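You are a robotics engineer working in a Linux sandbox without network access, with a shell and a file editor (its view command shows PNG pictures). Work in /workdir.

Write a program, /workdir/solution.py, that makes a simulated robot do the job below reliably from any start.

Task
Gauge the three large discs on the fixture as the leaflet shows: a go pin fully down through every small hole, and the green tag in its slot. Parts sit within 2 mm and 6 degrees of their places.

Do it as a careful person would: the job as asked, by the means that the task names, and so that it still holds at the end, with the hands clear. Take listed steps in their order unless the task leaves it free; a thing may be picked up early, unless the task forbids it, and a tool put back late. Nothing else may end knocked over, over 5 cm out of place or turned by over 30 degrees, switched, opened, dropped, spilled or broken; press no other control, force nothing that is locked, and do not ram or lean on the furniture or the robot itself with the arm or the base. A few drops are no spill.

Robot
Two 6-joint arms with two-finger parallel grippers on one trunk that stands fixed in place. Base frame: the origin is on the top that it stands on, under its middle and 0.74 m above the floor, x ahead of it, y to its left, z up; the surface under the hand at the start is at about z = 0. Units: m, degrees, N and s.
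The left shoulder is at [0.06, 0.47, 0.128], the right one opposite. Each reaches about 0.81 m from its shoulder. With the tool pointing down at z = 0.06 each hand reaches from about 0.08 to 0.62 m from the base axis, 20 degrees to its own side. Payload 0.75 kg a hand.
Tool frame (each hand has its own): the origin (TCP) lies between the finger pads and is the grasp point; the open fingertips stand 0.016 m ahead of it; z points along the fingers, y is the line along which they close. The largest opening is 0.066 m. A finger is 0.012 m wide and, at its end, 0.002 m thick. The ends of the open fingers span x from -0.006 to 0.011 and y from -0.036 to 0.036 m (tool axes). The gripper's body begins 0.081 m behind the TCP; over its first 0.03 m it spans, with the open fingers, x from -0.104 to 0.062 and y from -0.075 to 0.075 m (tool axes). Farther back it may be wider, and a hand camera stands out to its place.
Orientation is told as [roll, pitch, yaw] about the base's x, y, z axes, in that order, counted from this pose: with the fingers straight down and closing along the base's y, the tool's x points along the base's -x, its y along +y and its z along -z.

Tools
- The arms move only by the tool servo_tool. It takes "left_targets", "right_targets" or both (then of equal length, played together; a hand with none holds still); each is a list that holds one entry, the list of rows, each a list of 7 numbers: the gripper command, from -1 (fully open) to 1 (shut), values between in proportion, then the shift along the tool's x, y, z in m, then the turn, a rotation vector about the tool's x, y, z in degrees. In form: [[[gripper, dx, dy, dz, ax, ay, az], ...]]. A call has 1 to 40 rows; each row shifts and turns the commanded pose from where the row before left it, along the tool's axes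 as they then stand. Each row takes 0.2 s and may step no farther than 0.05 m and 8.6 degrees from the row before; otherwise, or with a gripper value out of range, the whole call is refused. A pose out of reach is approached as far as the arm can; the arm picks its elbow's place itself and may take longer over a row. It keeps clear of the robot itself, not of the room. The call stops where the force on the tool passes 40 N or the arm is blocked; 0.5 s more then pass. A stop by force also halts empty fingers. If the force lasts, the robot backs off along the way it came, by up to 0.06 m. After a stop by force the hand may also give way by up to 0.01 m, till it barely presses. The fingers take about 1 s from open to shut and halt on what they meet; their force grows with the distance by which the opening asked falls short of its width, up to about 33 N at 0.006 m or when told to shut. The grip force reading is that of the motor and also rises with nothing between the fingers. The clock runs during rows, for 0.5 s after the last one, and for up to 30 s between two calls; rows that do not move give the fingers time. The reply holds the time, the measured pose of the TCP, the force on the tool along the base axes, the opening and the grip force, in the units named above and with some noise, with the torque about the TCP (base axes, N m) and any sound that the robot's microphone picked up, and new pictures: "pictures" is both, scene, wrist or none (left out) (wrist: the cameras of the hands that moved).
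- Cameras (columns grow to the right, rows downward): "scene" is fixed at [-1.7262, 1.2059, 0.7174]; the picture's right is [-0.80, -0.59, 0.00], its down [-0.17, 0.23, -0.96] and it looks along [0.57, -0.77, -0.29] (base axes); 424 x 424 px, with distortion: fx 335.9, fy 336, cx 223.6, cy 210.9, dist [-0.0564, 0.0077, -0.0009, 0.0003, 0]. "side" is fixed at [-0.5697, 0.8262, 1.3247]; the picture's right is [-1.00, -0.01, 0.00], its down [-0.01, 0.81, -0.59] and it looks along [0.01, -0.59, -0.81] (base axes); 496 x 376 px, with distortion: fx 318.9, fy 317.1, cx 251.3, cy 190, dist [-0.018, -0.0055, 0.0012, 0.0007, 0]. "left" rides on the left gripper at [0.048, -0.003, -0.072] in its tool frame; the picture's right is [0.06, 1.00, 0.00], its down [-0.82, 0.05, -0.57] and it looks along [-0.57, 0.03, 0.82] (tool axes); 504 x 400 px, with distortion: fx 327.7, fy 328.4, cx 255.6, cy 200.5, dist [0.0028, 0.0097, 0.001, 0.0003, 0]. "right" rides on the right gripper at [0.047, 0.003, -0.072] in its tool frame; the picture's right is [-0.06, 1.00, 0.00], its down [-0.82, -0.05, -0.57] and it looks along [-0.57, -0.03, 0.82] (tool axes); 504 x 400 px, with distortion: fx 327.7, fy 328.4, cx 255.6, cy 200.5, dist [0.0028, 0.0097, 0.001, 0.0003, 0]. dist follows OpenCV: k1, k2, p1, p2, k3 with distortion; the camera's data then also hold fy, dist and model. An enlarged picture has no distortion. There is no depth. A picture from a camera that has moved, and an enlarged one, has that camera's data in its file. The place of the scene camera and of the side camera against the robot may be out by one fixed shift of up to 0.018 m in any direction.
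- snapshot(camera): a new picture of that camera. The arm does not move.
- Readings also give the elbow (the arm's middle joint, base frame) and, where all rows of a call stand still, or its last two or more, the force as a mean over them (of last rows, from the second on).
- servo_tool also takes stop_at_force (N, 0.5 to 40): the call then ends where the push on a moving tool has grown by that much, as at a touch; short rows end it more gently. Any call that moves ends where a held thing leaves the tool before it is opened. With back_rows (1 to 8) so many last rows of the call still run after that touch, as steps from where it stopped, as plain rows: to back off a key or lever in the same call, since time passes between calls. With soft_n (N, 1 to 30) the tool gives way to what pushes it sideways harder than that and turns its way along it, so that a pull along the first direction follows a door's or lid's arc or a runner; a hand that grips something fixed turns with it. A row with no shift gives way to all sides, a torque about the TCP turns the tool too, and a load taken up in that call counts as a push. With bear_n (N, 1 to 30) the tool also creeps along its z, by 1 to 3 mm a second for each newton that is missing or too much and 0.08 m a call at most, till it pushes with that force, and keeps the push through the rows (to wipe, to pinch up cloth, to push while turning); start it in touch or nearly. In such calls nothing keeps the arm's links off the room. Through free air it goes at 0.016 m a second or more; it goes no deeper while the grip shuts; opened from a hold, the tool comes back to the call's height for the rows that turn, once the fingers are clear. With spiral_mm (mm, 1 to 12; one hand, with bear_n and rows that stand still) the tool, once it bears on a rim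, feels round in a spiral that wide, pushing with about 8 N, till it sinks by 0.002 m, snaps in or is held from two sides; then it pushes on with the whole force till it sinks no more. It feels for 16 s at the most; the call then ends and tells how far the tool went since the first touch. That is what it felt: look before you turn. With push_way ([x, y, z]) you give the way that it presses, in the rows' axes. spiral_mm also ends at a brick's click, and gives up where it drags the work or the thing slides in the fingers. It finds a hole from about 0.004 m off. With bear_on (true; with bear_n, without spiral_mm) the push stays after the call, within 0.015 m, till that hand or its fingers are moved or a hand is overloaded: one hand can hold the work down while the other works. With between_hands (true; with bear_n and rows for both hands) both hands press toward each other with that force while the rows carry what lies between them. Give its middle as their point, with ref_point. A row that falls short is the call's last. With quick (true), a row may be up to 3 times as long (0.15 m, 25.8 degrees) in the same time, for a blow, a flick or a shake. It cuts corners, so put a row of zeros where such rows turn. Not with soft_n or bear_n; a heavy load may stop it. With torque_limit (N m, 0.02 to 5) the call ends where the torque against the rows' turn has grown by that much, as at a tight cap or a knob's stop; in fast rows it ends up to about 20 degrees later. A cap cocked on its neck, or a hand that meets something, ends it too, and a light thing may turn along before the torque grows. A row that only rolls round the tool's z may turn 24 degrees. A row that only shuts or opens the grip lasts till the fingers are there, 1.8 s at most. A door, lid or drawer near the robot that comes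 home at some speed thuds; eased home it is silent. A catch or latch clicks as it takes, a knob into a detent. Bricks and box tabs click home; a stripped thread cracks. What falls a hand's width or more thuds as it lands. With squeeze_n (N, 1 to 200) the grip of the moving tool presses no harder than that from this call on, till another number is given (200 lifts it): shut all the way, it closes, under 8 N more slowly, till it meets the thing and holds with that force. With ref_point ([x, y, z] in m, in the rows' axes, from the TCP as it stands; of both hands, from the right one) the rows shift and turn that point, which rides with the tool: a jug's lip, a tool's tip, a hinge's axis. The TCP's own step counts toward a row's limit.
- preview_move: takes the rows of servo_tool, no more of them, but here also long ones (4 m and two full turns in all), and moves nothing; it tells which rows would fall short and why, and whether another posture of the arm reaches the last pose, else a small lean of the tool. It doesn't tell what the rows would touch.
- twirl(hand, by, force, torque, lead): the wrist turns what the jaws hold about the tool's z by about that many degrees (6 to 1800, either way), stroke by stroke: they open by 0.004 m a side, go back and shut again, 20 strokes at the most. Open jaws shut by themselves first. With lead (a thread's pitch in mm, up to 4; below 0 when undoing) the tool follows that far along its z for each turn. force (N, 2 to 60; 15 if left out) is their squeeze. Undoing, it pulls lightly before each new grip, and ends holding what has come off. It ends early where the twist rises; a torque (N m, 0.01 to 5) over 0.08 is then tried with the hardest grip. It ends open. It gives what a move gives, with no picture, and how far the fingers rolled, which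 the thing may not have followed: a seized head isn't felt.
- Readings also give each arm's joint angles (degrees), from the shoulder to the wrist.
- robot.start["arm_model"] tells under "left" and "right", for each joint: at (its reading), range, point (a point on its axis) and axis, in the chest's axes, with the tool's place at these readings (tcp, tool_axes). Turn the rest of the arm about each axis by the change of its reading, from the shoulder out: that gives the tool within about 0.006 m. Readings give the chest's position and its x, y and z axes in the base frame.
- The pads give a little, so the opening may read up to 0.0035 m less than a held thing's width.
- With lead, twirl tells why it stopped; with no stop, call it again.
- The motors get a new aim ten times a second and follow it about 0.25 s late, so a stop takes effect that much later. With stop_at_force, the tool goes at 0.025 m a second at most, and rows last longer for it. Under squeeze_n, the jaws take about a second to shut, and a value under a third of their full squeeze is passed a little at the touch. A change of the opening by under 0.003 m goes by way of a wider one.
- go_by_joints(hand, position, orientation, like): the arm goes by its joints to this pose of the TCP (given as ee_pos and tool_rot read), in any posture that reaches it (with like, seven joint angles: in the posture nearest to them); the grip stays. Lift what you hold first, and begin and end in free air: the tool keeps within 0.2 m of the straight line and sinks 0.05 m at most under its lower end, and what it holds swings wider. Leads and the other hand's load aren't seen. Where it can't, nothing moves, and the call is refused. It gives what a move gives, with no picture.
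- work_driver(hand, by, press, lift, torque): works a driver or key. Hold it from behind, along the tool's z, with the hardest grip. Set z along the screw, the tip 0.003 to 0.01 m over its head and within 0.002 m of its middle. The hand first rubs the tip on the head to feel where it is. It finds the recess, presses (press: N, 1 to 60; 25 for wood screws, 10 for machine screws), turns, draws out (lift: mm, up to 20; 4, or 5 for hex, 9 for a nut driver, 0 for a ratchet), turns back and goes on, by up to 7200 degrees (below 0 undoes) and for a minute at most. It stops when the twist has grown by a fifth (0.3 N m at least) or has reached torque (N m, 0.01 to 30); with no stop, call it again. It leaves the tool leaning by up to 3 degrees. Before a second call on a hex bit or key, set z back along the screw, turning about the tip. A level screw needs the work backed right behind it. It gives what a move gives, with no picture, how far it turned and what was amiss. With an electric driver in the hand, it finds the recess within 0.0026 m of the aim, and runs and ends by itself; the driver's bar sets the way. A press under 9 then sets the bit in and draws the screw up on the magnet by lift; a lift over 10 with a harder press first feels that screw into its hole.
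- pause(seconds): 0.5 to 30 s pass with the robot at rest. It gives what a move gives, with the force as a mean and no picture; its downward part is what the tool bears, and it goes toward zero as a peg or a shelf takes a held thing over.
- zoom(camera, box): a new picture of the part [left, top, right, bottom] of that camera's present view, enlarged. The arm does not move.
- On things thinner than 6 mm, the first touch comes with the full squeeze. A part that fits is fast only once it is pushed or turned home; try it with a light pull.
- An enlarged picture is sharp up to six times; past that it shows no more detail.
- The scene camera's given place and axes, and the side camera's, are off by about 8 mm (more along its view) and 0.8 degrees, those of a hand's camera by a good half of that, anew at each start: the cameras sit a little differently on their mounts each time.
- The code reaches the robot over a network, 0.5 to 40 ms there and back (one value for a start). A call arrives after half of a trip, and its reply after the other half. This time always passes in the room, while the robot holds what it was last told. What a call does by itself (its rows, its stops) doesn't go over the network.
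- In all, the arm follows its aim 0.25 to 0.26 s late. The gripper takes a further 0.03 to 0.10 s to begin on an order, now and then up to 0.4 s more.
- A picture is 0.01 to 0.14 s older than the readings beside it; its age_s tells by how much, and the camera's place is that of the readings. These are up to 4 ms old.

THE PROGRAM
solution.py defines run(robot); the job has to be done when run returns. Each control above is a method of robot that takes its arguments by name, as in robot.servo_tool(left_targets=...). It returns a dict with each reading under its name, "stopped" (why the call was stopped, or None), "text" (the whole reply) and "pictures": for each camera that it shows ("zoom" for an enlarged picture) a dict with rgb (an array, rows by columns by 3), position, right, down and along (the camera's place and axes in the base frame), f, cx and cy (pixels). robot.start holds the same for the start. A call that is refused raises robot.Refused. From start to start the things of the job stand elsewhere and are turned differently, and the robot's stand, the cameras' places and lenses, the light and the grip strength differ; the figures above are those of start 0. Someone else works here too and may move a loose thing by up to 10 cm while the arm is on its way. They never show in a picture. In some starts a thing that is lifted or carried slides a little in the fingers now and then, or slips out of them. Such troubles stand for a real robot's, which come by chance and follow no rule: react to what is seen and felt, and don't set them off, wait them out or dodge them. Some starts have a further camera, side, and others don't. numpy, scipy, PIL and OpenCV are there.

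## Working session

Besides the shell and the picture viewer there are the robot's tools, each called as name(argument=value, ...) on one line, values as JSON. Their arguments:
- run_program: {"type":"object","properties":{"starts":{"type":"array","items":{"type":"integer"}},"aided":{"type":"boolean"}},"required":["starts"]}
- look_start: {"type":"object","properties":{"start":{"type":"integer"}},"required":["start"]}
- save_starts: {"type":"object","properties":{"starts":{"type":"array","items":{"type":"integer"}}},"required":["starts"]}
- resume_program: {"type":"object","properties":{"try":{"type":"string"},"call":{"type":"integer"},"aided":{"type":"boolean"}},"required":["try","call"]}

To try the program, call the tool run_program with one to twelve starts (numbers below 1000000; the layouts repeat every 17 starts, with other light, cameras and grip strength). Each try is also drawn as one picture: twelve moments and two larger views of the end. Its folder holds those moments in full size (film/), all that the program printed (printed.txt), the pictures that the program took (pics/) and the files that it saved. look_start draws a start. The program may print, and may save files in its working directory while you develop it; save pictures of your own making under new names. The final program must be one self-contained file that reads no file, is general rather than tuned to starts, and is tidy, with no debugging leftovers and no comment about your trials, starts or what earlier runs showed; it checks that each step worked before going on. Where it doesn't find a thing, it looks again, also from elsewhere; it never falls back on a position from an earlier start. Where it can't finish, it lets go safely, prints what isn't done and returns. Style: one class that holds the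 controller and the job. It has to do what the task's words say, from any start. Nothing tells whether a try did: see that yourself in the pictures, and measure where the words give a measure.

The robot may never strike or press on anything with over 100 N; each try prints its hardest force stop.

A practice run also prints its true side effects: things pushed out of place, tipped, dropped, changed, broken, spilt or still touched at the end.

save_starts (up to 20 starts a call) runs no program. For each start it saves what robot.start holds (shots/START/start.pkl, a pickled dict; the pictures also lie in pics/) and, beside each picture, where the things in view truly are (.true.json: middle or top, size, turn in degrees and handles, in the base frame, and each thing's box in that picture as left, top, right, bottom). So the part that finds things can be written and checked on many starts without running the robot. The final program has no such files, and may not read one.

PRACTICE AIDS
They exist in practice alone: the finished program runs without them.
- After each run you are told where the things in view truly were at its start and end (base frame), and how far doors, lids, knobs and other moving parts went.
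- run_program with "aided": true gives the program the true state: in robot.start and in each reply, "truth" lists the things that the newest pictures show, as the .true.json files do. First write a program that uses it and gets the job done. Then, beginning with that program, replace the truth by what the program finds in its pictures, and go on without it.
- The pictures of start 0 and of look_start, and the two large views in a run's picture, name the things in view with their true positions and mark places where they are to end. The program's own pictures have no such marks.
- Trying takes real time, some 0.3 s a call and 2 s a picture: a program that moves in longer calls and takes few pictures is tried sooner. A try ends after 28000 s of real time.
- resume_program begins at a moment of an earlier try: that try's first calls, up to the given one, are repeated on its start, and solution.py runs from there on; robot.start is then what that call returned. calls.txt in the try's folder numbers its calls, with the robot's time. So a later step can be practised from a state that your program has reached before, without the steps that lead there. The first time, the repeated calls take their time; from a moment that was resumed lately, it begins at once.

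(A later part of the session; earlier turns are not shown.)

```bash
cd /workdir && cat src/a_head.py src/b_job.py > solution.py && python -m py_compile solution.py && wc -l solution.py src/a_head.py src/b_job.py && ls && cat nt.sh mk.sh
```

```text
  1392 solution.py
   541 src/a_head.py
   851 src/b_job.py
  2784 total
__pycache__
base.py
drops.py
ed.py
fake.py
final_1.py
g1.py
g2.py
g3.py
g4.py
g4b.py
g5.py
g6.py
g7.py
geo.py
lag.py
mk.sh
mkresume.py
mont.py
my
nt.sh
off.py
pics
pl.py
runs
shots
show.py
sm.py
solution.py
src
start0
t1.py
t10.py
t11.py
t12.py
t13.py
t14.py
t15.py
t16.py
t17.py
t18.py
t19.py
t2.py
t20.py
t21.py
t22.py
t23.py
t24.py
t25.py
t26.py
t27.py
t28.py
t29.py
t3.py
t30.py
t31.py
t32.py
t33.py
t34.py
t35.py
t36.py
t37.py
t38.py
t39.py
t4.py
t40.py
t5.py
t6.py
t7.py
t8.py
t9.py
#!/bin/sh
# nt.sh RUN from to [grep -v pattern]
awk -v a=$2 -v b=$3 '{n=substr($1,2)+0; if (n>=a && n<=b) print}' runs/$1/notes.txt | sed -E "s/ +/ /g; s/\[ /[/g; s/ trim .*//; s/ sd \[[^]]*\]//; s/'(experiment|spied|_|<lambda>|advance|glide|drive)',? ?//g" | grep -vE "${4:-zzzz}" | cut -c1-${W:-200}
#!/bin/sh
cat src/a_head.py src/b_job.py src/c_dev.py src/$1.py > solution.py && python3 -m py_compile solution.py
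```

```bash
cd /workdir && cat src/b_job.py | head -n 520
```

```text
# ---------------------------------------------------------------- the job

# How each part is handled.
#   height, backs     the point pinched: how high on the part, and how far towards the hand (the first is best)
#   headings, lean    the hand's ways to it, in the part's frame
#   width, under      its size across the fingers, and the height of its middle when it lies flat
#   opening, release  the fingers' gap before the pick and after letting go
#   clear             how far over the grip the fingers are free of it
#   period, depth     the turn after which it looks the same again, and how deep it sits in its seat
#   play, swing       how loose it is across the fingers, and how readily it pivots between them
#   push              the push up to which it stays put in them
#   hunt, puts        the steps in which a pivot that the camera can't see is tried out, and the tries with one grip
STYLES = {
    "disc": SimpleNamespace(
        height=3.0, backs=[0], under=2.5, headings=range(-180, 180, 10), lean=5, width=2 * DISC_RADIUS,
        opening=62.0, release=56.0, clear=18.0, period=120, depth=SPIGOT_TOP - NEST_TOP,
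        play=2.0, swing=1.0, push=12.0, hunt=0.0, puts=10),
    "pin": SimpleNamespace(
        height=36.0, backs=[0, -3.5], under=5.5, headings=range(-180, 180, 10), lean=25, width=2 * HANDLE_RADIUS,
        opening=26.0, release=20.0, clear=32.0, period=10, depth=SHANK_LENGTH,
        play=0.3, swing=1.0, push=9.0, hunt=0.0, puts=10),
    "tag": SimpleNamespace(
        height=36.0, backs=[16], under=28.0, headings=(-90, 90), lean=20, width=2 * TAG_HALF_THICK,
        opening=24.0, release=10.0, clear=36.0, period=180, depth=SLOT_TOP - SLOT_FLOOR,
        play=0.03, swing=0.25, push=9.0, hunt=1.7, puts=24),
    "fallen tag": SimpleNamespace(
        height=36.0, backs=[0], under=1.5, headings=(0, 180), lean=25, width=2 * TAG_HALF_WIDTH,
        opening=OPEN, release=60.0, clear=30.0, period=180, depth=SLOT_TOP - SLOT_FLOOR,
        play=1.0, swing=1.0, push=8.0, hunt=0.8, puts=24),
}
BENCH = np.array([(0, 0, 1, 0.0)])
# The robot's pole and the feet of its arms.
TRUNK = [drum((-15, 0), 0, 80, 48), drum((-15, 0), 0, 1000, 30)] + [
    drum((60, y), 0, top, radius) for y in (-470, 470) for top, radius in ((84, 110), (150, 45))]
DETOUR = np.array([-0.6, -1.6, -1.2, 1.2, -1.2, 1.2])  # where each joint comes from when the arm lands
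WOBBLE = np.array([1.2, 1.2, 1.2, 0.5, 0.5, 0.5])  # the hand's error that changes from place to place
CLEAR_HEIGHT = 90.0  # over all things on the stations
BEARING_FORCE = 10.5  # N; more than friction alone shows
AWKWARD = 5.0  # the cost past which a grip won't do for seating
MOST_TRIES = 60  # for one part
HUNT = (0, 0, 0, 1, -1, 0, 2, -2, 3, -3, 4, -4)
BENCH_GRID = np.stack(np.meshgrid(np.arange(0, 480, 10), np.arange(-500, 501, 10), [0.0]), -1)[:, :, 0]
# How a held part may have moved in the fingers: pivoted, slid along its axis, slid aside.
SLIPS = sorted(product(range(-30, 31, 6), range(-4, 13, 4), [0]), key=norm)
SIDE_SLIPS = list(product(range(-20, 21, 10), range(-4, 13, 4), (-8, -4, 4, 8)))
# How high a part may stick in its seat.
HEIGHTS = [pose((0, 0, height)) for height in (0, 4, 8, 13)]
# The ways in which a fallen part may come to rest.
SLANTS = [np.eye(4)] + [pose(turn=(*(slant * towards(way)), 0)) for slant in (22, 48) for way in range(0, 360, 45)]
RESTS = {"disc": SLANTS + [pose(turn=(*(70 * towards(way)), 0)) for way in range(0, 360, 20)],
         "pin": [upright((0, 0), 0, way) @ pose(turn=(0, slant, 0)) for slant in range(0, 181, 30)
                 for way in range(0, 360, 15 if slant % 180 else 360)],
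         "tag": [slant @ upright((0, 0), 0, way) @ pose(turn=(0, 90, 0))
                 for slant in SLANTS for way in range(0, 180, 15)]
         + [upright((0, 0), 0, way) @ pose(turn=(edge, 0, 0)) for edge in (0, 90) for way in range(0, 180, 15)]}
# Where to aim the camera: the stand is on the left of the bench, the rack on the right, the fixture between them.
SEARCH_POINTS = {"stand": ((190, 300), (80, 280), (300, 320), (280, 440), (200, 180)),
                 "rack": ((200, -290), (80, -280), (310, -300), (280, -440), (200, -180)),
                 "fixture": ((210, 0), (130, 0), (290, 0), (210, 90), (210, -90))}


def read_pose(reading, hand):
    tool = pose(1000 * np.array(reading[hand + "_ee_pos"]))
    tool[:3, :3] = Rotation.from_euler("xyz", reading[hand + "_tool_rot"], True).as_matrix() * (-1, 1, -1)
    return tool


def cheapest(options):
    return min(options, key=lambda option: option[0], default=(np.inf, None))


class GaugeJob:
    """Controls the arms, one at a time, and does the job.

    Each arm has a Kalman filter. Its state is the errors of the six joints, of the shoulder's
    place (3) and of the hand's pose (6), then place and turn of each station as that arm sees it.
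    """

    def __init__(self, robot):
        self.robot, self.reading = robot, robot.start
        spread = np.r_[[2.5] * 6, [5.0] * 3, WOBBLE, [100.0] * 9]
        self.arms = left, right = [
            SimpleNamespace(name=hand, shoulder=np.array([60, SIDE[hand] * 470, 128.0]), state=np.zeros(24),
                            doubt=np.diag(spread ** 2), aim=read_pose(robot.start, hand), trim=np.zeros(6),
                            opening=OPEN, mount=None, balance=None, held=None, gripped=None, looked_from=None)
            for hand in HANDS]
        self.arm = left
        self.stations = self.fixture, self.rack, self.stand = [
            SimpleNamespace(name=name, states=np.arange(3) + 15 + 3 * index) for index, name in enumerate(PLATES)]
        self.bare = np.zeros(BENCH_GRID.shape[:2], np.uint8)
        self.parts, self.failed_grips = [], []
        for peg, nest in zip(PEGS, NESTS):
            self.add_part("disc", left, self.stand, upright(peg, PEG_SEAT), upright(nest, NEST_TOP))
            for hole in hole_places(nest):
                self.add_part("pin", right, self.rack, upright(RACK_HOLES[len(self.every("pin"))], RACK_FLOOR),
                              upright(hole, NEST_TOP + DISC_HEIGHT - SHANK_LENGTH))
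        self.add_part("tag", left, self.stand, upright(TAG_HOLDER, TAG_HOLDER_FLOOR), upright(SLOT, SLOT_FLOOR))

    def add_part(self, kind, arm, home, at, seat):
        """Note a part, in the order of the job. Its pose is in the frame of its home: a station or an arm."""
        self.parts.append(SimpleNamespace(
            name=f"{kind} {len(self.every(kind)) + 1}", number=len(self.parts), kind=kind, style=STYLES[kind],
            arm=arm, home=home, pose=at, seat=seat, turn_known=kind != "disc", astray=False,
            tries=0, puts=0, stalls=[]))

    def every(self, kind):
        return [part for part in self.parts if part.kind == kind]

    def free_arms(self):
        return [arm for arm in self.arms if arm.held is None]

    def is_placed(self, part):
        return any(part.home is station for station in self.stations)

    # ------------------------------------------------------------ where things truly are

    def joints(self):
        return inverse(self.arm, read_pose(self.reading, self.arm.name))

    def tool(self, state=None):
        error = self.arm.state if state is None else state
        return pose(error[6:9]) @ forward(self.arm, self.joints() + error[:6]) @ pose(error[9:12], error[12:15])

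    def joints_for(self, tool):
        """The joint readings at which the tool truly has that pose."""
        error = self.arm.state
        return inverse(self.arm, pose(-error[6:9]) @ tool @ inv(pose(error[9:12], error[12:15]))) - error[:6]

    def camera(self, state=None):
        return self.tool(state) @ self.arm.mount

    def place_of(self, station, state=None):
        x, y, yaw = (self.arm.state if state is None else state)[station.states]
        return upright((x, y), 0, yaw)

    def pose_of(self, part):
        return (self.tool() if part.home is self.arm else self.place_of(part.home)) @ part.pose

    def width(self):
        return 1000 * self.reading[self.arm.name + "_gripper_width"]

    def bearing_force(self):
        """How hard the hand seems to press down; friction alone makes it up to 6 N."""
        return self.reading[self.arm.name + "_force"][2]

    def forget(self, travel):
        """The farther the arm has moved, the less the last picture tells about its error."""
        arm, kept = self.arm, np.exp(-(travel + 2.0) / 150)
        joints, local = np.arange(6), np.arange(9, 15)
        arm.state[local] *= kept
        arm.doubt[local] *= kept
        arm.doubt[:, local] *= kept
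        arm.doubt[local, local] += (1 - kept ** 2) * WOBBLE ** 2
        arm.doubt[joints, joints] += (1 - kept) * 0.05 ** 2

    def learn(self, station, fit, pivot):
        """Kalman step: take in the pose at which the hand camera has seen a station."""
        def miss(state):
            return twist(inv(fit.pose @ pivot) @ inv(self.camera(state)) @ self.place_of(station, state) @ pivot)
        arm, state = self.arm, self.arm.state
        if station is not self.fixture:
            arm.doubt[station.states, station.states] += 3.0 ** 2
        noise = fit.covariance + np.diag([0.05] * 3 + [0.08] * 3) ** 2
        for _ in range(3):
            error = miss(state)
            rates = np.transpose([(miss(state + nudge) - error) / 0.01 for nudge in 0.01 * np.eye(len(state))])
            gain = arm.doubt @ rates.T @ inv(rates @ arm.doubt @ rates.T + noise)
            state = arm.state - gain @ (error + rates @ (arm.state - state))
        rest = np.eye(len(state)) - gain @ rates
        arm.state, arm.doubt = state, rest @ arm.doubt @ rest.T + gain @ noise @ gain.T

    def obstacles(self, without):
        """The solids of the bench, the stations and the parts on them, but for one part."""
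        shapes = [placed(station_shape(station.name), self.place_of(station)) for station in self.stations]
        shapes += [placed(PART_SHAPES[part.kind](np.full(3, 100.0)), self.pose_of(part)) for part in self.parts
                   if part is not without and self.is_placed(part)]
        return [BENCH] + [solid for shape in shapes for solid in shape[1]]

    def strain(self, tool, opening=OPEN):
        """A cost that passes 1 where a joint is at its limit or the hand at the robot's trunk."""
        q = self.joints_for(tool) + self.arm.trim
        room = gaps(carry(forward(self.arm, q), hand_points(opening)), TRUNK)
        return np.exp(-np.r_[q - JOINT_LOW, JOINT_HIGH - q, room - 8] / 6).sum()

    def trespass(self, points):
        """For each point, a cost that grows as it lies behind the fixture, where the leaflet leans."""
        fixture = self.place_of(self.fixture)[:3, 3]
        x, y, z = np.moveaxis(points - fixture, -1, 0)
        depth = fixture.any() * np.minimum(x - 0.7 * z - 50, 350 - np.abs(y)).clip(0)
        return depth / 25 + (depth / 50) ** 2

    def intrusion(self, tool):
        return self.trespass(carry(tool, GRIPPER_BODY)).max()

    # ------------------------------------------------------------ moving

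    def drive(self, aims):
        """Play one row for each commanded pose. Tells whether all were played out."""
        arm = self.arm
        for first in range(0, len(aims), 40):
            rows, told, before = [], arm.aim, read_pose(self.reading, arm.name)
            for aim in aims[first:first + 40]:
                step = twist(inv(told) @ aim)
                shift, turn = step[:3].round(1), step[3:].round(2)
                told = told @ pose(shift, turn)
                rows.append(np.r_[1 - 2 * arm.opening / OPEN, shift / 1000, turn].tolist())
            self.reading, arm.aim = self.robot.servo_tool(**{arm.name + "_targets": [rows]}), told
            after = read_pose(self.reading, arm.name)
            self.forget(norm(twist(inv(before) @ after) * (1, 1, 1, 3, 3, 3)))
            if self.reading["stopped"] or "out of reach" in self.reading["text"]:
                arm.aim = after
                return False
        return True

    def glide(self, aims, pace=35.0, rest=1):
        """Go through commanded poses in straight lines."""
        path = [self.arm.aim]
        for aim in aims:
            start = path[-1]
            step = twist(inv(start) @ aim)
            count = int(max(norm(step[:3]) / pace, norm(step[3:]) / 8)) + 1
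            path += [start @ pose(*np.split(step * (k + 1) / count, 2)) for k in range(count)]
        return self.drive(path[1:] + path[-1:] * rest)

    def move(self, *tools):
        return self.glide([forward(self.arm, self.joints_for(tool) + self.arm.trim) for tool in tools])

    def travel(self, goal):
        """Go to a pose over the top of all things, with the wrist turning the way its joints allow."""
        lowest = np.vstack([hand_points(OPEN)] + ([self.arm.held.pose[:3, 3]] if self.arm.held else []))
        ends = [raised(end, max(CLEAR_HEIGHT - carry(end, lowest)[:, 2].min(), 0)) for end in (self.tool(), goal)]
        joints = np.linspace(*map(self.joints_for, ends), 6)[1:-1]
        between = [forward(self.arm, q + self.arm.state[:6]) for q in joints]
        for tool, point in zip(between, np.linspace(ends[0][:3, 3], ends[1][:3, 3], 6)[1:]):
            tool[:3, 3] = point
        return self.move(ends[0], *between, ends[1], goal) or norm(twist(inv(goal) @ self.tool())) < 30

    def settle(self, goal, within, point=PINCH, tries=8):
        """Land on a pose until a point of the tool is within (level, upright, turn) of its place.

        Every joint arrives from the same side each time, so that its friction repeats.
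        Tells whether the way was free."""
        arm = self.arm
        for attempt in range(tries):
            tool = self.tool()
            off = carry(tool, point) - carry(goal, point)
            errors = np.array([norm(off[:2]), abs(off[2]), norm(twist(inv(goal) @ tool)[3:])])
            if np.all(errors < np.array(within) * (1 + attempt / tries)):
                break
            q = self.joints_for(goal)
            aims = [forward(arm, q + arm.trim + share * DETOUR) for share in (0.5, 1, 1, 0.66, 0.33, 0)]
            if not self.glide(aims) or self.bearing_force() > BEARING_FORCE:
                return False
            arm.trim = np.clip(arm.trim + max(0.8 / (attempt + 1), 0.35) * (q - self.joints()), -3, 3)
        return True

    def ease(self, goal, point=PINCH, stride=8.0, push=BEARING_FORCE):
        """Bring a point of the tool straight up or down to a goal, in steps that put its drift right.

        The steps shorten as the hand begins to bear, and end at that push. Gives the height over the goal."""
        arm, off = self.arm, goal - carry(self.tool(), point)
        way, aims = np.sign(off[2]), []
        if way > 0:
            # Friction changes sides when the arm begins to rise; take that up before it moves.
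            q, lever = inverse(arm, arm.aim), norm(goal[:2] - arm.shoulder[:2])
            q[[1, 2, 4]] = (self.joints() + arm.trim)[[1, 2, 4]] + (-0.15 - lever / 310, -0.8, 0.25)
            aims = [forward(arm, q)]
        for _ in range(int(1.5 * abs(off[2]) / stride) + 4):
            length = min(way * off[2] + 1, stride * np.clip((push - self.bearing_force()) / 4.5, 0.3, 1))
            step = pose(np.r_[np.clip(0.5 * off[:2], -3, 3), way * length])
            played = self.glide(aims + [step @ (aims or [arm.aim])[0]], pace=5, rest=0)
            aims, off = [], goal - carry(self.tool(), point)
            if not played or way * off[2] < 1 or self.bearing_force() > push:
                break
        return -off[2]

    def rise(self, by):
        self.ease(carry(self.tool(), PINCH) + (0, 0, by))

    def set_fingers(self, opening):
        self.arm.opening = opening
        self.drive([self.arm.aim] * 2)

    def park(self):
        side = SIDE[self.arm.name]
        for _ in range(3):
            if self.travel(hand_pose((215, side * 410, 190), -side * 30, 0)):
                break

    def change_to(self, arm):
        if arm is not self.arm:
            self.park()
            self.holds()
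            self.arm = arm

    # ------------------------------------------------------------ looking

    def fit_mount(self):
        """Find from the outline of the open fingers how the camera sits on the hand, and its colour cast."""
        arm = self.arm
        picture = self.robot.snapshot(camera=arm.name)["pictures"][arm.name]
        told = pose(1000 * np.array(picture["position"]))
        told[:3, :3] = Rotation.from_matrix(np.c_[picture["right"], picture["down"], picture["along"]]).as_matrix()
        told = inv(read_pose(self.reading, arm.name)) @ told
        outlines = [finger_outline(self.width(), side) for side in (1, -1)]
        shape = [stroke(a, b, 0, 0.02, 1.0) for corners in outlines for a, b in zip(corners, corners[1:])], []
        view = make_view(picture)
        starts = [slide_onto(view, shape, raised(inv(told), depth), 40) for depth in range(-12, 13, 6)]
        fit = max((fit_shape([view], shape, at, [6, 6, 8, 0.5, 0.5, 0.5], told, (10, 5, 3, 2), inv(told))
                   for at in starts), key=lambda fit: fit.share)
        arm.mount, arm.balance = inv(fit.pose), white_balance(picture)
        return fit.share > 0.8

    def calibrate(self):
        """Fit the camera's mount; where the fingers don't stand out, try against another background."""
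        side = SIDE[self.arm.name]
        for x, y in ((215, 410), (330, 440), (240, 540), (180, 300)):
            self.travel(hand_pose((x, side * y, 190), -side * 30, 0))
            if self.fit_mount():
                return
        raise RuntimeError(f"the {self.arm.name} hand's camera doesn't show its fingers")

    def views(self, focus=None, radius=32.0):
        """The hand camera's picture and, with a point to focus on, an enlarged one round it."""
        arm = self.arm
        arm.looked_from = self.tool()[:3, 3]
        views = [make_view(self.robot.snapshot(camera=arm.name)["pictures"][arm.name], arm.balance)]
        if focus is not None:
            point = carry(inv(self.camera()), focus)
            size = np.array(views[0].free.shape[::-1])
            half = size * np.clip(radius * views[0].focal[0] / max(point[2], 1) / size[0], 0.1, 0.4)
            middle = np.clip(project(views[0], point), half, size - half)
            box = np.r_[middle - half, middle + half].round().astype(int).tolist()
            views.append(make_view(self.robot.zoom(camera=arm.name, box=box)["pictures"]["zoom"], arm.balance))
        for view in views:
            for side in (1, -1):
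                corners = finger_outline(self.width(), side)
                corners = np.vstack([corners, corners[-1] + (-25, 0, -25), corners[-1] + (-25, side * 90, -25),
                                     corners[0] + (5, side * 50, 0)])
                cover(view, project(view, carry(inv(arm.mount), corners)).round().astype(np.int32))
        return views

    def survey(self, point, distance):
        """Look at a point from high up, and note where the bench is bare."""
        self.travel(self.viewpoint(point, distance))
        views = self.views()
        seen = colours(views[0], project(views[0], carry(inv(self.camera()), BENCH_GRID)))
        self.bare[seen.free] = seen.bench[seen.free]
        return views

    def part_shape(self, part, at):
        edges, solids = PART_SHAPES[part.kind](inv(at)[:3, 3])
        return edges if part.turn_known else edges[:2], solids

    def scene(self, station, at, without=None):
        """The shape of a station with its parts; what the hand holds, or lies astray, may hide it."""
        edges, solids = station_shape(station.name)
        for part in self.parts:
            if part is not without and part.home is station:
                shape = placed(self.part_shape(part, at @ part.pose), part.pose)
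                edges, solids = edges + ([] if part.astray else shape[0]), solids + shape[1]
            elif part is not without and part is self.arm.held:
                seen = inv(self.arm.mount) @ part.pose
                solids += [solid - (0, 0, 0, 1.2) for solid in placed(self.part_shape(part, seen), inv(at) @ seen)[1]]
        return edges, solids

    def fit_station(self, station, views, at, reach):
        """Fit a station from a first guess. Gives the fit and the pivot of its covariance."""
        if reach:
            at = slide_onto(views[0], self.scene(station, at), at, reach)
        pivot = inv(at) @ inv(self.arm.mount) @ pose((0, 0, 30))
        doubt = [8.0] * 3 + [4.0] * 3 if reach else [3.0] * 3 + [1.2] * 3
        rough = fit_shape(views[:1], self.scene(station, at), at, doubt, pivot, (12, 8, 4) if reach else (8, 4)).pose
        return fit_shape(views, self.scene(station, rough), rough, doubt, pivot, (3, 2), at), pivot

    def track(self, station, views):
        """Find a station near where it is expected and learn from that. The farther off, the better it has to fit."""
        at = inv(self.camera()) @ self.place_of(station)
        fit, pivot = max((self.fit_station(station, views, at, reach) for reach in (0, 40)),
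                         key=lambda found: found[0].count * found[0].share)
        off = norm(twist(inv(at @ pivot) @ fit.pose @ pivot))
        if fit.share < min(0.5 + 0.02 * off, 0.62) or fit.count < 50:
            return False
        self.learn(station, fit, pivot)
        return True

    def viewpoint(self, target, distance):
        """A comfortable pose from which the hand camera sees a point between and over the fingertips."""
        radial, options = bearing(target - self.arm.shoulder), []
        for lean in range(-30, 35, 5):
            for askew in range(-60, 61, 20):
                tool = hand_pose((0, 0, 0), radial + askew, lean)
                tool = pose(target - carry(tool @ self.arm.mount, (0, -0.15 * distance, distance))) @ tool
                outside = max(tool[0, 3] - max(target[0], 240), abs(tool[1, 3]) - 560, 0)
                options.append((self.strain(tool) + self.intrusion(tool) + (lean + outside) / 100
                                + abs(askew) / 500, tool))
        return cheapest(options)[1]

    def stand_off(self, tool, point, height):
        """The pose that much higher from which the hand camera sees a point in the same direction."""
        way = (tool @ self.arm.mount)[:3, 3] - point
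        return pose(np.r_[way[:2] / max(way[2], 0.7 * norm(way[:2])), 1] * height) @ tool

    def find(self, station):
        """Search the bench for a station, and look straight at it. One that was seen before can't have turned far."""
        known = self.arm.state[station.states]
        before = [self.place_of(station)] * int(known.any())
        for xy in [place[:2, 3] for place in before] + list(SEARCH_POINTS[station.name]):
            for second_look in (False, True):
                views, camera = self.survey(np.r_[xy, 15.0], 310), self.camera()
                guesses = [guess for guess in plate_candidates(views[0], camera, station.name, xy) + before
                           if not before or abs(wrap(bearing(guess[:, 0]) - known[2])) <= 45]
                if not guesses:
                    break
                fit, pivot = max((self.fit_station(station, views, inv(camera) @ guess, 24) for guess in guesses),
                                 key=lambda found: found[0].count * found[0].share)
                sure = fit.share > 0.62 and fit.count > 180 and tilt(camera @ fit.pose) < 12
                place = camera @ fit.pose if sure else guesses[0]
                if sure and (second_look or norm(place[:2, 3] - xy) < 45):
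                    return self.note_place(station, place, fit, pivot)
                xy = place[:2, 3]
        raise RuntimeError(f"the {station.name} was not found")

    def note_place(self, station, place, fit, pivot):
        """Start afresh with a station's place, and tell the other arm."""
        self.arm.state[station.states] = (*place[:2, 3], bearing(place[:, 0]))
        self.arm.doubt[station.states, station.states] += 100.0 ** 2
        self.learn(station, fit, pivot)
        for arm in self.arms:
            if station is not self.fixture or not arm.state[station.states].any():
                arm.state[station.states] = self.arm.state[station.states]

    def measure(self, part, views):
        """Measure how a disc is turned on its station, or how deep another part sits. Tells if it is there."""
        station = inv(self.camera()) @ self.place_of(part.home)
        solids, fits = self.scene(part.home, station, part)[1], []
        for change in DISC_TURNS if part.kind == "disc" else HEIGHTS:
            guess = part.pose @ change
            edges, own = PART_SHAPES[part.kind](inv(station @ guess)[:3, 3])
            fits.append(fit_shape(views, (edges, own + [solid @ guess for solid in solids]), station @ guess,
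                                  [0.4, 0.4, 1, 1, 1, 6 if part.kind == "disc" else 1], reaches=(5, 3, 2)))
        fit = max(fits, key=lambda fit: fit.share + 0.08 * (fit is fits[0]))
        if fit.share > 0.55:
            part.pose, part.turn_known = inv(station) @ fit.pose, True
        return fit.share > 0.55

    def fit_slip(self, views, turn, slide, aside):
        """The cost and the fit of the held part, supposing that it has pivoted and slid by about that much."""
        arm, part = self.arm, self.arm.held
        play, swing = part.style.play, part.style.swing
        pinch = pose(PINCH, (0, bearing(arm.gripped[[2, 0], 2]), 0))
        pivot = inv(arm.gripped) @ pinch @ pose((aside, 0, slide))
        at = expected = inv(arm.mount) @ pinch @ pose(turn=(0, turn, 0)) @ inv(pivot)
        doubt = [2 if aside else 0.5 + abs(turn) / 40, play / 3, 3 if slide or aside else 0.5,
                 play, swing * (4 if part.stalls or slide or aside else 1.5), play]
        for used, reaches in ((views[:1], (8, 4)), (views, (4, 2))):
            fit = fit_shape(used, self.part_shape(part, at), at, doubt, pivot, reaches, expected)
            at = fit.pose
        return -merit(fit) + (abs(turn) / 3 + 8 * bool(turn)) / swing + 8 * bool(slide) + 35 * bool(aside), fit

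    def fit_held(self, views):
        """Measure how the held part sits in the fingers. The worse it fits as it was gripped, the more is tried."""
        arm, part, fits = self.arm, self.arm.held, []
        for slips, surprise, misses in ((SLIPS[:1], 3, 0.1), (SLIPS[1:], 10, 0.25), (SIDE_SLIPS, 0, 0)):
            fits += [self.fit_slip(views, *slip) for slip in slips]
            fit = cheapest(fits)[1]
            if fit.surprise < surprise and fit.misses <= misses * fit.count:
                break
        if fit.share < 0.58:
            return False
        part.pose = arm.mount @ fit.pose
        if fit is not fits[0][1]:
            arm.gripped = part.pose
        return True

    # ------------------------------------------------------------ finding a lost part

    def blank_others(self, part, views):
        """Get the bearings and mask the known parts; of a disc only the bore, as another may lean on it."""
        for station in self.stations:
            self.track(station, views)
        for view in views:
            for other in self.parts:
                if other is not part and self.is_placed(other):
                    body = BODIES[other.kind] * ((0.35, 0.35, 1) if other.kind == "disc" else 1)
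                    cover(view, silhouette(view, carry(inv(self.camera()) @ self.pose_of(other), body)))
            view.patches = green_patches(view)

    def fit_stray(self, part, views, guesses, reach):
        """The score and the pose of the best fit of a stray part within reach of these guesses."""
        camera, body, middle, rough = self.camera(), BODIES[part.kind], MIDDLES[part.kind][:3, 3], []
        for at in inv(camera) @ guesses:
            shape = self.part_shape(part, at)
            at = slide_onto(views[0], shape, at, int(reach * views[0].focal[0] / norm(at[:3, 3])))
            rough.append((judge(views[0], part.kind, shape, at), at))
        solids, tried, fits = self.obstacles(part), [], []
        for _, at in sorted(rough, key=lambda found: -found[0])[:300]:
            if len(tried) < 30 and all(norm(twist(inv(at) @ other)) > 6 for other in tried):
                tried.append(at)
                score, at = fit_loose(views, part.kind, self.part_shape(part, at), at)
                sunk = -gaps(carry(camera @ at, np.vstack([middle, 0.6 * body + 0.4 * middle])), solids).min()
                afloat = gaps(carry(camera @ at, body), solids).min()
                fits.append((score - 0.04 * max(sunk - 3, afloat - 8, 0), camera @ at))
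        return max(fits, key=lambda fit: fit[0], default=(0.0, None))

    def spot(self, part, views, around, radius):
        """Look round a point for a part, wherever its colour shows and in any way that it may lie."""
        self.blank_others(part, views)
        ticks = np.arange(-radius, radius + 1, 8 if part.kind == "pin" else 16)
        ground, guesses = np.array([(around[0] + x, around[1] + y, 0) for x in ticks for y in ticks]), []
        for station in self.stations:
            *halves, top = PLATES[station.name]
            ground[np.all(np.abs(carry(inv(self.place_of(station)), ground)[:, :2]) < halves, 1), 2] = top
        for rest in RESTS[part.kind] @ inv(MIDDLES[part.kind]):
            seeds = ground - (0, 0, min(carry(rest, BODIES[part.kind])[:, 2].min(), rest[2, 3]))
            seen = colours(views[0], project(views[0], carry(inv(self.camera()), seeds)))
            likely = seen.free & ~seen.bench if part.kind == "disc" else seen.green
            guesses += [pose(seed) @ rest for seed in seeds[likely]]
```

```bash
cd /workdir && sed -n 520,860p src/b_job.py
```

```text
            guesses += [pose(seed) @ rest for seed in seeds[likely]]
        return self.fit_stray(part, views, np.reshape(guesses, (-1, 4, 4)), 10)

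    def search(self, part):
        """Look for a lost part on the way that it went since the last picture, then farther and farther off."""
        start, end = self.arm.looked_from[:2], part.pose[:2, 3]
        elsewhere = [np.array([x, y]) for x in (70, 190, 310) for y in range(-390, 391, 130)]
        for xy in [0.7 * start + 0.3 * end, end] + sorted(elsewhere, key=lambda xy: norm(2 * xy - start - end)):
            if norm(xy - self.arm.shoulder[:2]) > 620:
                self.change_to(min(self.free_arms(), key=lambda arm: norm(xy - arm.shoulder[:2])))
            self.arm.opening, part.turn_known = OPEN, part.kind != "disc"
            score, at = self.spot(part, self.survey(np.r_[xy, 15.0], 290), xy, 192)
            if score > 0.4:
                middle = (at @ MIDDLES[part.kind])[:3, 3]
                self.travel(self.viewpoint(middle, 220))
                score, at = self.spot(part, self.views(middle, 55), middle, 16)
                if score > 0.48:
                    return self.adopt(part, at)
        raise RuntimeError(f"{part.name} was lost and not found again")

    def adopt(self, part, at):
        """Note where a lost part lies and which arm is to take it. One among the racked pins waits till last."""
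        part.home = min(self.stations, key=lambda station: gaps(
            carry(inv(self.place_of(station)) @ at, BODIES[part.kind]), station_shape(station.name)[1]).min())
        part.pose, part.astray, part.turn_known = inv(self.place_of(part.home)) @ at, True, True
        if part.kind == "tag":
            part.style = STYLES["fallen tag" if abs(at[2, 0]) > 0.5 else "tag"]
        looking, options = self.arm, []
        for self.arm in self.free_arms():
            options.append((self.plan_grip(part)[0], self.arm))
        self.arm, part.arm = looking, cheapest(options)[1]
        racked = [pin for pin in self.every("pin") if pin.home is self.rack and not pin.astray]
        if part.kind == "pin" and part.home is self.rack and racked:
            last = racked[-1]
            part.pose, part.arm, last.pose, last.arm = last.pose, last.arm, part.pose, part.arm
            part.astray, last.astray = False, True

    # ------------------------------------------------------------ handling the parts

    def best_turn(self, part, in_hand, solids):
        """The cost and the pose of a part's seat, turned as suits the arm when the part is held so."""
        options, fixture, opening = [], self.place_of(self.fixture), part.style.release
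        lean = bearing(-in_hand[[2, 0], 2])
        blind = max(-25 - lean, lean - 55, 0)
        for turn in range(0, 360, part.style.period):
            seat = part.seat @ pose(turn=(0, 0, turn))
            tool = fixture @ seat @ inv(in_hand)
            liked = (bearing(tool[:3, 3] - self.arm.shoulder) - SIDE[self.arm.name] * 90) / 2
            askew = wrap(bearing(tool[:, 1]) - 90 - liked)
            if abs(askew) <= 100 and blind < 8:
                options.append((self.strain(tool, opening) + self.strain(raised(tool, 60)) + (askew / 80) ** 2 + blind
                                + crowding(carry(tool, hand_points(opening)), solids) + self.intrusion(tool), seat))
        return cheapest(options)

    def grip_choices(self, part):
        """Poses of the tool in the part's frame, each with its lean and how far it is from the best point to pinch."""
        style, source = part.style, self.pose_of(part)
        leans = range(-180, 180, 5) if part.astray else range(-20, 50, 5)
        for lean, heading, back in product(leans, style.headings, style.backs[:1] if part.astray else style.backs):
            grip = hand_pose((*(-back * towards(heading)), style.height), heading, lean)
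            tool = source @ grip
            eye = (grip @ self.arm.mount)[:3, 3]
            blind = part.astray and part.kind == "disc" and np.sign(source[2, 2]) * eye[2] < 0.5 * norm(eye)
            if tilt(tool) > 122 and not blind:
                yield grip, lean, abs(back - style.backs[0])
                too_deep = (source @ MIDDLES[part.kind])[2, 3] - style.under - carry(tool, FINGERTIPS)[:, 2].min()
                if part.astray and too_deep > 0:
                    yield inv(source) @ raised(tool, too_deep), lean, too_deep

    def plan_grip(self, part):
        """The cost and the grip that best suits both pick and seat, or else serves to lay the part down anew."""
        style, source, solids, options, seating = part.style, self.pose_of(part), self.obstacles(part), [], {}
        for grip, lean, off in self.grip_choices(part):
            tool = source @ grip
            askew = wrap(bearing(tool[:, 1]) - 90 - bearing(tool[:3, 3] - self.arm.shoulder))
            if abs(askew) > 100 and not part.astray:
                continue
            alike = lean if part.kind == "pin" else len(options)
            if alike not in seating:
                cost = self.best_turn(part, inv(grip), solids)[0]
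                seating[alike] = cost + ((lean - style.lean) / 30) ** 2 if cost < AWKWARD else AWKWARD + abs(lean) / 30
            cost = (2 * self.strain(tool, style.opening) + crowding(carry(tool, hand_points(style.opening)), solids)
                    + seating[alike] + (askew / 130) ** 2 + off / (10 if part.astray else 4))
            if self.failed_grips:
                cost += 2 * np.exp(-norm(self.joints_for(tool) - self.failed_grips, axis=1) / 40).sum()
            if part.astray:
                cost += self.intrusion(tool) + 4 * crowding(carry(tool, GRIPPER_BODY), solids)
            options.append((cost, grip))
        return cheapest(options)

    def grips(self, style):
        return max(style.width - 3.6, 0.3 * style.width) < self.width() < style.width + 2

    def holds(self):
        """Tell by the opening whether the part is still in the fingers; if not, note it as lost."""
        part = self.arm.held
        if part and not self.grips(part.style):
            self.lose(part)
        return self.arm.held is not None

    def lose(self, part):
        part.pose, part.home, part.arm, self.arm.held = self.pose_of(part), None, self.arm, None

    def verify(self, part):
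        """Measure a part on its station, from here or else from farther off; if it isn't there, note it as lost."""
        for distance in (0, 190, 260):
            target = self.pose_of(part)[:3, 3]
            if distance:
                self.travel(self.viewpoint(target, distance))
            views = self.views(target if distance or part.kind == "disc" else None)
            if self.track(part.home, views) and self.measure(part, views):
                return
        self.lose(part)

    def follow(self, part):
        """Measure anew where a stray part lies. Tells whether it still lies much as before."""
        before = self.pose_of(part)
        views = self.views((before @ MIDDLES[part.kind])[:3, 3], 55)
        self.blank_others(part, views)
        score, at = self.fit_stray(part, views, [before], 12)
        if score < 0.42 or tilt(inv(before) @ at) > 30:
            return False
        part.pose = inv(self.place_of(part.home)) @ at
        return True

    def sight(self, part):
        """Look at a part that is to be picked. Tells whether all is as expected."""
        if part.astray:
            return self.follow(part)
        views = self.views()
        if not self.track(part.home, views):
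            self.find(part.home)
            return False
        if not part.turn_known:
            if not self.measure(part, views):
                self.verify(part)
            return False
        return True

    def pick(self, part):
        """Make one try at gripping a part and lifting it."""
        arm, style, grip = self.arm, part.style, self.plan_grip(part)[1]
        if grip is None:
            raise RuntimeError(f"{part.name} lies where it can't be gripped")

        def goal(height=0.0):
            return raised(self.pose_of(part) @ grip, height)

        if part.turn_known:
            self.failed_grips.append(self.joints_for(goal()))
        arm.opening = OPEN
        if not (self.travel(self.stand_off(goal(30), self.pose_of(part)[:3, 3], 35)) and self.sight(part)):
            return
        arm.opening = style.opening
        if not (self.move(goal(65), goal(style.clear)) and self.settle(goal(style.clear), (2.5, 4, 1.5))
                and self.sight(part) and self.settle(goal(style.clear), (2.5, 4, 1.5))):
            return
        # Round a stray part the fingertips go on, more slowly, till they feel the ground.
        depth, stride, short = (-2.0, 4.5, 7) if part.astray else (0.0, 8.0, 3)
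        if self.ease(carry(goal(depth), PINCH), stride=stride) < short:
            self.set_fingers(0)
            if self.grips(style):
                if part.astray:
                    self.follow(part)
                else:
                    self.track(part.home, self.views())
                # The pads centre the part and square it up; only its place between them is free.
                off = twist(pose(-PINCH) @ inv(self.tool()) @ goal() @ pose(PINCH))
                part.pose = arm.gripped = pose(PINCH + off[:3] * (1, 0, 1), (0, off[4], 0)) @ inv(grip @ pose(PINCH))
                part.home, part.astray, part.puts, part.stalls = arm, False, 0, []
                arm.held, self.failed_grips = part, []
                self.rise(13)
                return
            self.set_fingers(style.opening)
        self.rise(style.clear)
        if not part.astray:
            self.verify(part)

    def lay_down(self, part):
        """Let go of the held part on a bare spot of the bench, turned so that a better grip is to be had."""
        solids, hand, options = self.obstacles(part), hand_points(part.style.release), []
        corners = carry(part.pose, np.vstack([BODIES[part.kind], (0, 0, 0)]))
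        shoulder = self.arms[part.kind != "disc"].shoulder
        room = 10 * cv2.distanceTransform(np.pad(self.bare, 1), cv2.DIST_L2, 5)[1:-1, 1:-1]
        # The hand that takes up a lying pin or tag leans out beyond it.
        beyond = BENCH_GRID + 0.35 * (part.kind != "disc") * (BENCH_GRID - shoulder) * (1, 1, 0)
        unfit = (np.exp((55 - room) / 10) + ((norm(BENCH_GRID - shoulder, axis=2) - 340) / 120) ** 2
                 + np.exp((norm(BENCH_GRID - self.arm.shoulder, axis=2) - 600) / 25)
                 + np.exp((150 - BENCH_GRID[..., 0]) / 30) + self.trespass(beyond))
        for cost, spot in sorted(zip(unfit.ravel(), BENCH_GRID.reshape(-1, 3).tolist()))[:60:10]:
            axis = (0, 0, 1) if part.kind == "disc" else (*towards(bearing(spot - shoulder)), 0)
            for heading in range(0, 360, 15):
                for lean in range(-60, 80, 5):
                    tool = hand_pose(spot, heading, lean)
                    tool = raised(tool, -min(carry(tool, corners)[:, 2].min(), carry(tool, hand)[:, 2].min(),
                                             carry(tool, GRIPPER_BODY)[:, 2].min() - 8))
                    fall, facing = carry(tool, corners)[:, 2].min(), (tool @ part.pose)[:3, 2] @ axis
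                    # A disc only has to be well past its edge to tip face up.
                    gain = 2 * facing + 12 * np.clip(facing, 0, 0.33) * (part.kind == "disc")
                    options.append((cost + 2 * self.strain(tool) + self.intrusion(tool) + fall / 10 - gain
                                    + crowding(carry(tool, hand), solids[1:]), tool))
        tool = cheapest(options)[1]
        if self.travel(raised(tool, 20)) and self.settle(raised(tool, 20), (6, 5, 2)):
            self.ease(carry(tool, PINCH), stride=5.0, push=8.0)
            self.set_fingers(OPEN)
            self.lose(part)
            self.arm.looked_from = part.pose[:3, 3]
            self.rise(30)

    def hover(self, seat):
        """Look at the held part and its seat, and bring the one just over the other."""
        part = self.arm.held
        views = self.views(self.pose_of(part)[:3, 3])
        if not self.fit_held(views):
            return False
        if not self.track(self.fixture, views):
            self.find(self.fixture)
            return False
        # A disc's first pin may have turned it by missing its hole.
        before = self.parts[part.number - 1]
        if before.kind == "disc" and part.stalls and self.measure(before, views) and not self.is_seated(before):
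            return False
        goal = raised(self.place_of(self.fixture) @ seat @ inv(part.pose), part.style.depth + 4.5)
        height = self.tool()[2, 3] - goal[2, 3]
        if height > 10 and not self.move(raised(goal, height), raised(goal, 10), goal):
            return False
        return self.settle(goal, (1.5, 2, 1) if height > 10 else (0.6, 1.5, 0.8), part.pose[:3, 3])

    def insert(self, part, seat):
        """Bring the held part into its seat. Tells whether it went all the way down."""
        arm, style, stalls = self.arm, part.style, len(part.stalls)
        pivoted = inv(part.pose) @ pose(PINCH, (0, style.hunt * HUNT[stalls % len(HUNT)], 0)) @ pose(-PINCH) @ part.pose
        spiral = min(0.12 * stalls, 0.35 if style.hunt else 0.7) * towards(137 * stalls)
        aside = upright(spiral) @ seat @ pivoted
        mouth = raised(self.place_of(self.fixture) @ seat, style.depth)
        if (self.travel(self.stand_off(mouth @ inv(part.pose), mouth[:3, 3], 42))
                and self.hover(aside) and self.hover(aside)):
            self.ease(carry(self.place_of(self.fixture), aside[:3, 3]), part.pose[:3, 3], 3.0, style.push)
        height = self.pose_of(part)[2, 3] - mouth[2, 3]
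        if height < 2.5 + style.hunt - style.depth:
            return True
        if self.bearing_force() > 7:
            if part.stalls and abs(height - part.stalls[-1]) < 1.2 and 1.5 < abs(height) < 12:
                # Twice stopped at the same wrong height: it sits that much higher or lower in the fingers.
                part.pose = arm.gripped = part.pose @ pose((0, 0, -height))
            part.stalls.append(height)
        self.rise(max(-height, 0) + 6)
        return False

    def put(self, part):
        """Make one try at seating the held part. Where this grip won't do, lay the part down for another."""
        style, (cost, seat) = part.style, self.best_turn(part, part.pose, self.obstacles(part))
        part.puts += 1
        if cost > 1.5 * AWKWARD or part.puts > style.puts:
            return self.lay_down(part)
        if not self.insert(part, seat):
            return
        target = carry(self.place_of(self.fixture), seat[:3, 3])
        self.set_fingers(style.release)
        part.home, part.pose, part.style, self.arm.held = self.fixture, seat, STYLES[part.kind], None
        self.rise(style.clear - 6)
        self.arm.opening = OPEN
        aside = self.tool() @ pose((0, 40 if part.kind == "tag" else 0, 0))
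        self.move(raised(self.tool(), 10), raised(self.tool(), 25), self.stand_off(aside, target, 25))
        self.verify(part)

    def is_seated(self, part):
        if part.home is not self.fixture:
            return False
        off = inv(part.seat) @ part.pose
        turned = part.kind != "pin" and abs(wrap(bearing(off[:, 0]), part.style.period)) > 2.5
        return norm(off[:3, 3]) < 2 and tilt(off) < 5 and not turned

    # ------------------------------------------------------------ the whole job

    def get_ready(self):
        """Calibrate both hand cameras, find the stations, and settle in which order the rack is emptied."""
        left, right = self.arms
        for arm in self.arms:
            self.change_to(arm)
            self.calibrate()
        for arm, station in ((right, self.fixture), (right, self.rack), (left, self.fixture), (left, self.stand)):
            self.change_to(arm)
            self.find(station)
        rack = self.place_of(self.rack)
        holes = sorted(RACK_HOLES, key=lambda xy: norm(carry(rack, (*xy, 0)) - right.shoulder))
        for pin, xy in zip(self.every("pin"), holes):
            pin.pose = upright(xy, RACK_FLOOR)

    def advance(self, part):
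        """Take the next step with a part: search for it, pick it or put it."""
        self.change_to(part.arm)
        if part.home is None:
            self.search(part)
        elif part.home is not part.arm:
            self.pick(part)
            if part.astray:
                self.lose(part)
        elif self.holds():
            self.put(part)
        self.holds()

    def stand_clear(self):
        """Lay down what is still held, and take both hands away."""
        for arm in self.arms:
            self.change_to(arm)
            for _ in range(3):
                if self.holds():
                    self.lay_down(arm.held)
        self.park()

    def unseated(self):
        return [part for part in self.parts if not self.is_seated(part)]

    def work(self):
        try:
            self.get_ready()
            while self.unseated():
                part = self.unseated()[0]
                if part.tries == MOST_TRIES:
                    raise RuntimeError(f"{part.name} could not be seated")
                part.tries += 1
                self.advance(part)
            print("Done: three discs, nine pins and the tag are seated.")
        except (RuntimeError, ValueError, cv2.error, self.robot.Refused) as trouble:
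            print(f"Stopped: {trouble}. Not done: {', '.join(part.name for part in self.unseated())}.")
        finally:
            self.stand_clear()


def run(robot):
    GaugeJob(robot).work()
```

```bash
cd /workdir && ls runs | tail -n 8; ls runs/036_start237 | head; tail -n 3 runs/036_start237/notes.txt | cut -c1-200; W=170 ./nt.sh 036_start237 300 346 | tail -n 70
```

```text
035_start237
035_start301
035_start314
036_start1016
036_start237
036_start301
036_start303
036_start306
calls.txt
film
film.png
log.pkl
notes.txt
pics
printed.txt
solution.py
[339 p72]   measure tag 1 False 31 [0.43 0.46 0.49 0.52] 0.52 [0. 0. 0. 0. 0. 0.]
[342 p74]   see left fixture 456 0.84 innov [-1.  -1.2  0.3 -0.1  0.   0.4] at [102.8 -11.8  -0.5]
[342 p74]   measure tag 1 True 45 [0.68 0.68 0.6  0.6 ] 0.68 [ 0.6 -0.3  1.7 -0.9 -1.  -1.3]
[301 p65] ease (0.0 -0.0 -6.0 F9) (-0.3 1.7 -5.5 F-4) (-0.8 3.3 -2.9 F-6) (-0.5 0.7 4.0 F-5)
[301 p65] ===== tag 1 from left t 414.6
[304 p67] held tag SLID 55 null 30 17 0.82 best 35 6 0.57 moved [-1.8 -0. -3.6 0. -0.2 -0. ] foot [0.1 -0. 39.1] w 1.1
[304 p67] see left fixture 404 1.0 innov [-0.2 -0.3 0.2 -0. -0.2 0.1] at [103.2 -10.8 -0.4]
[309 p67] settle True 4 from [-0.3 4.9 -8.8] to [0.5 -1.2 1.7] [-0.2 -0.2 0.3]
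[311 p69] held tag SLID 155 null 28 14 0.42 best 47 13 3.18 moved [5.9 -0. 10.6 -0. -1.7 -0. ] foot [5. -0. 49.6] w 1.1
[311 p69] see left fixture 242 1.0 innov [-0. 0.7 0.1 0.1 0.1 0. ] at [103.2 -10.7 -0.4]
[316 p69] settle True 5 from [1.3 -3.7 -9.6] to [-0.1 -0.4 0.2] [0.2 -0.1 0. ]
[329 p69] ease (-0.2 -0.4 18.8 F0) (-1.2 -0.2 16.7 F4) (-1.2 -0.7 13.4 F4) (-1.0 -0.5 9.4 F4) (-1.1 -1.2 8.1 F7) (-1.1 -1.9 8.2 F8) (-1.0 -2.1 8.3 F8) (-0.9 -2.2 8.3 F9) 
[330 p69] fingers 10.0 10.1 0.1
[334 p69] ease (-0.0 0.0 -30.0 F2) (0.2 -0.9 -17.5 F-6) (0.2 -0.3 -10.3 F-7) (0.5 -1.3 -2.7 F-7) (0.4 -1.1 2.2 F-7)
[336 p70] see left fixture 131 0.8 innov [-2.8 0.4 -5.3 -0.4 1.5 1.9] at [103.3 -10.7 -0.4]
[336 p70] measure tag 1 False 16 [0.41 0.41 0.4 0.48] 0.48 [0. 0. 0. 0. 0. 0.]
[339 p72] see left fixture 379 0.86 innov [1. -1.4 4.6 0.5 -0.6 -0.8] at [102.8 -11.8 -0.5]
[339 p72] measure tag 1 False 31 [0.43 0.46 0.49 0.52] 0.52 [0. 0. 0. 0. 0. 0.]
[342 p74] see left fixture 456 0.84 innov [-1. -1.2 0.3 -0.1 0. 0.4] at [102.8 -11.8 -0.5]
[342 p74] measure tag 1 True 45 [0.68 0.68 0.6 0.6 ] 0.68 [0.6 -0.3 1.7 -0.9 -1. -1.3]
```

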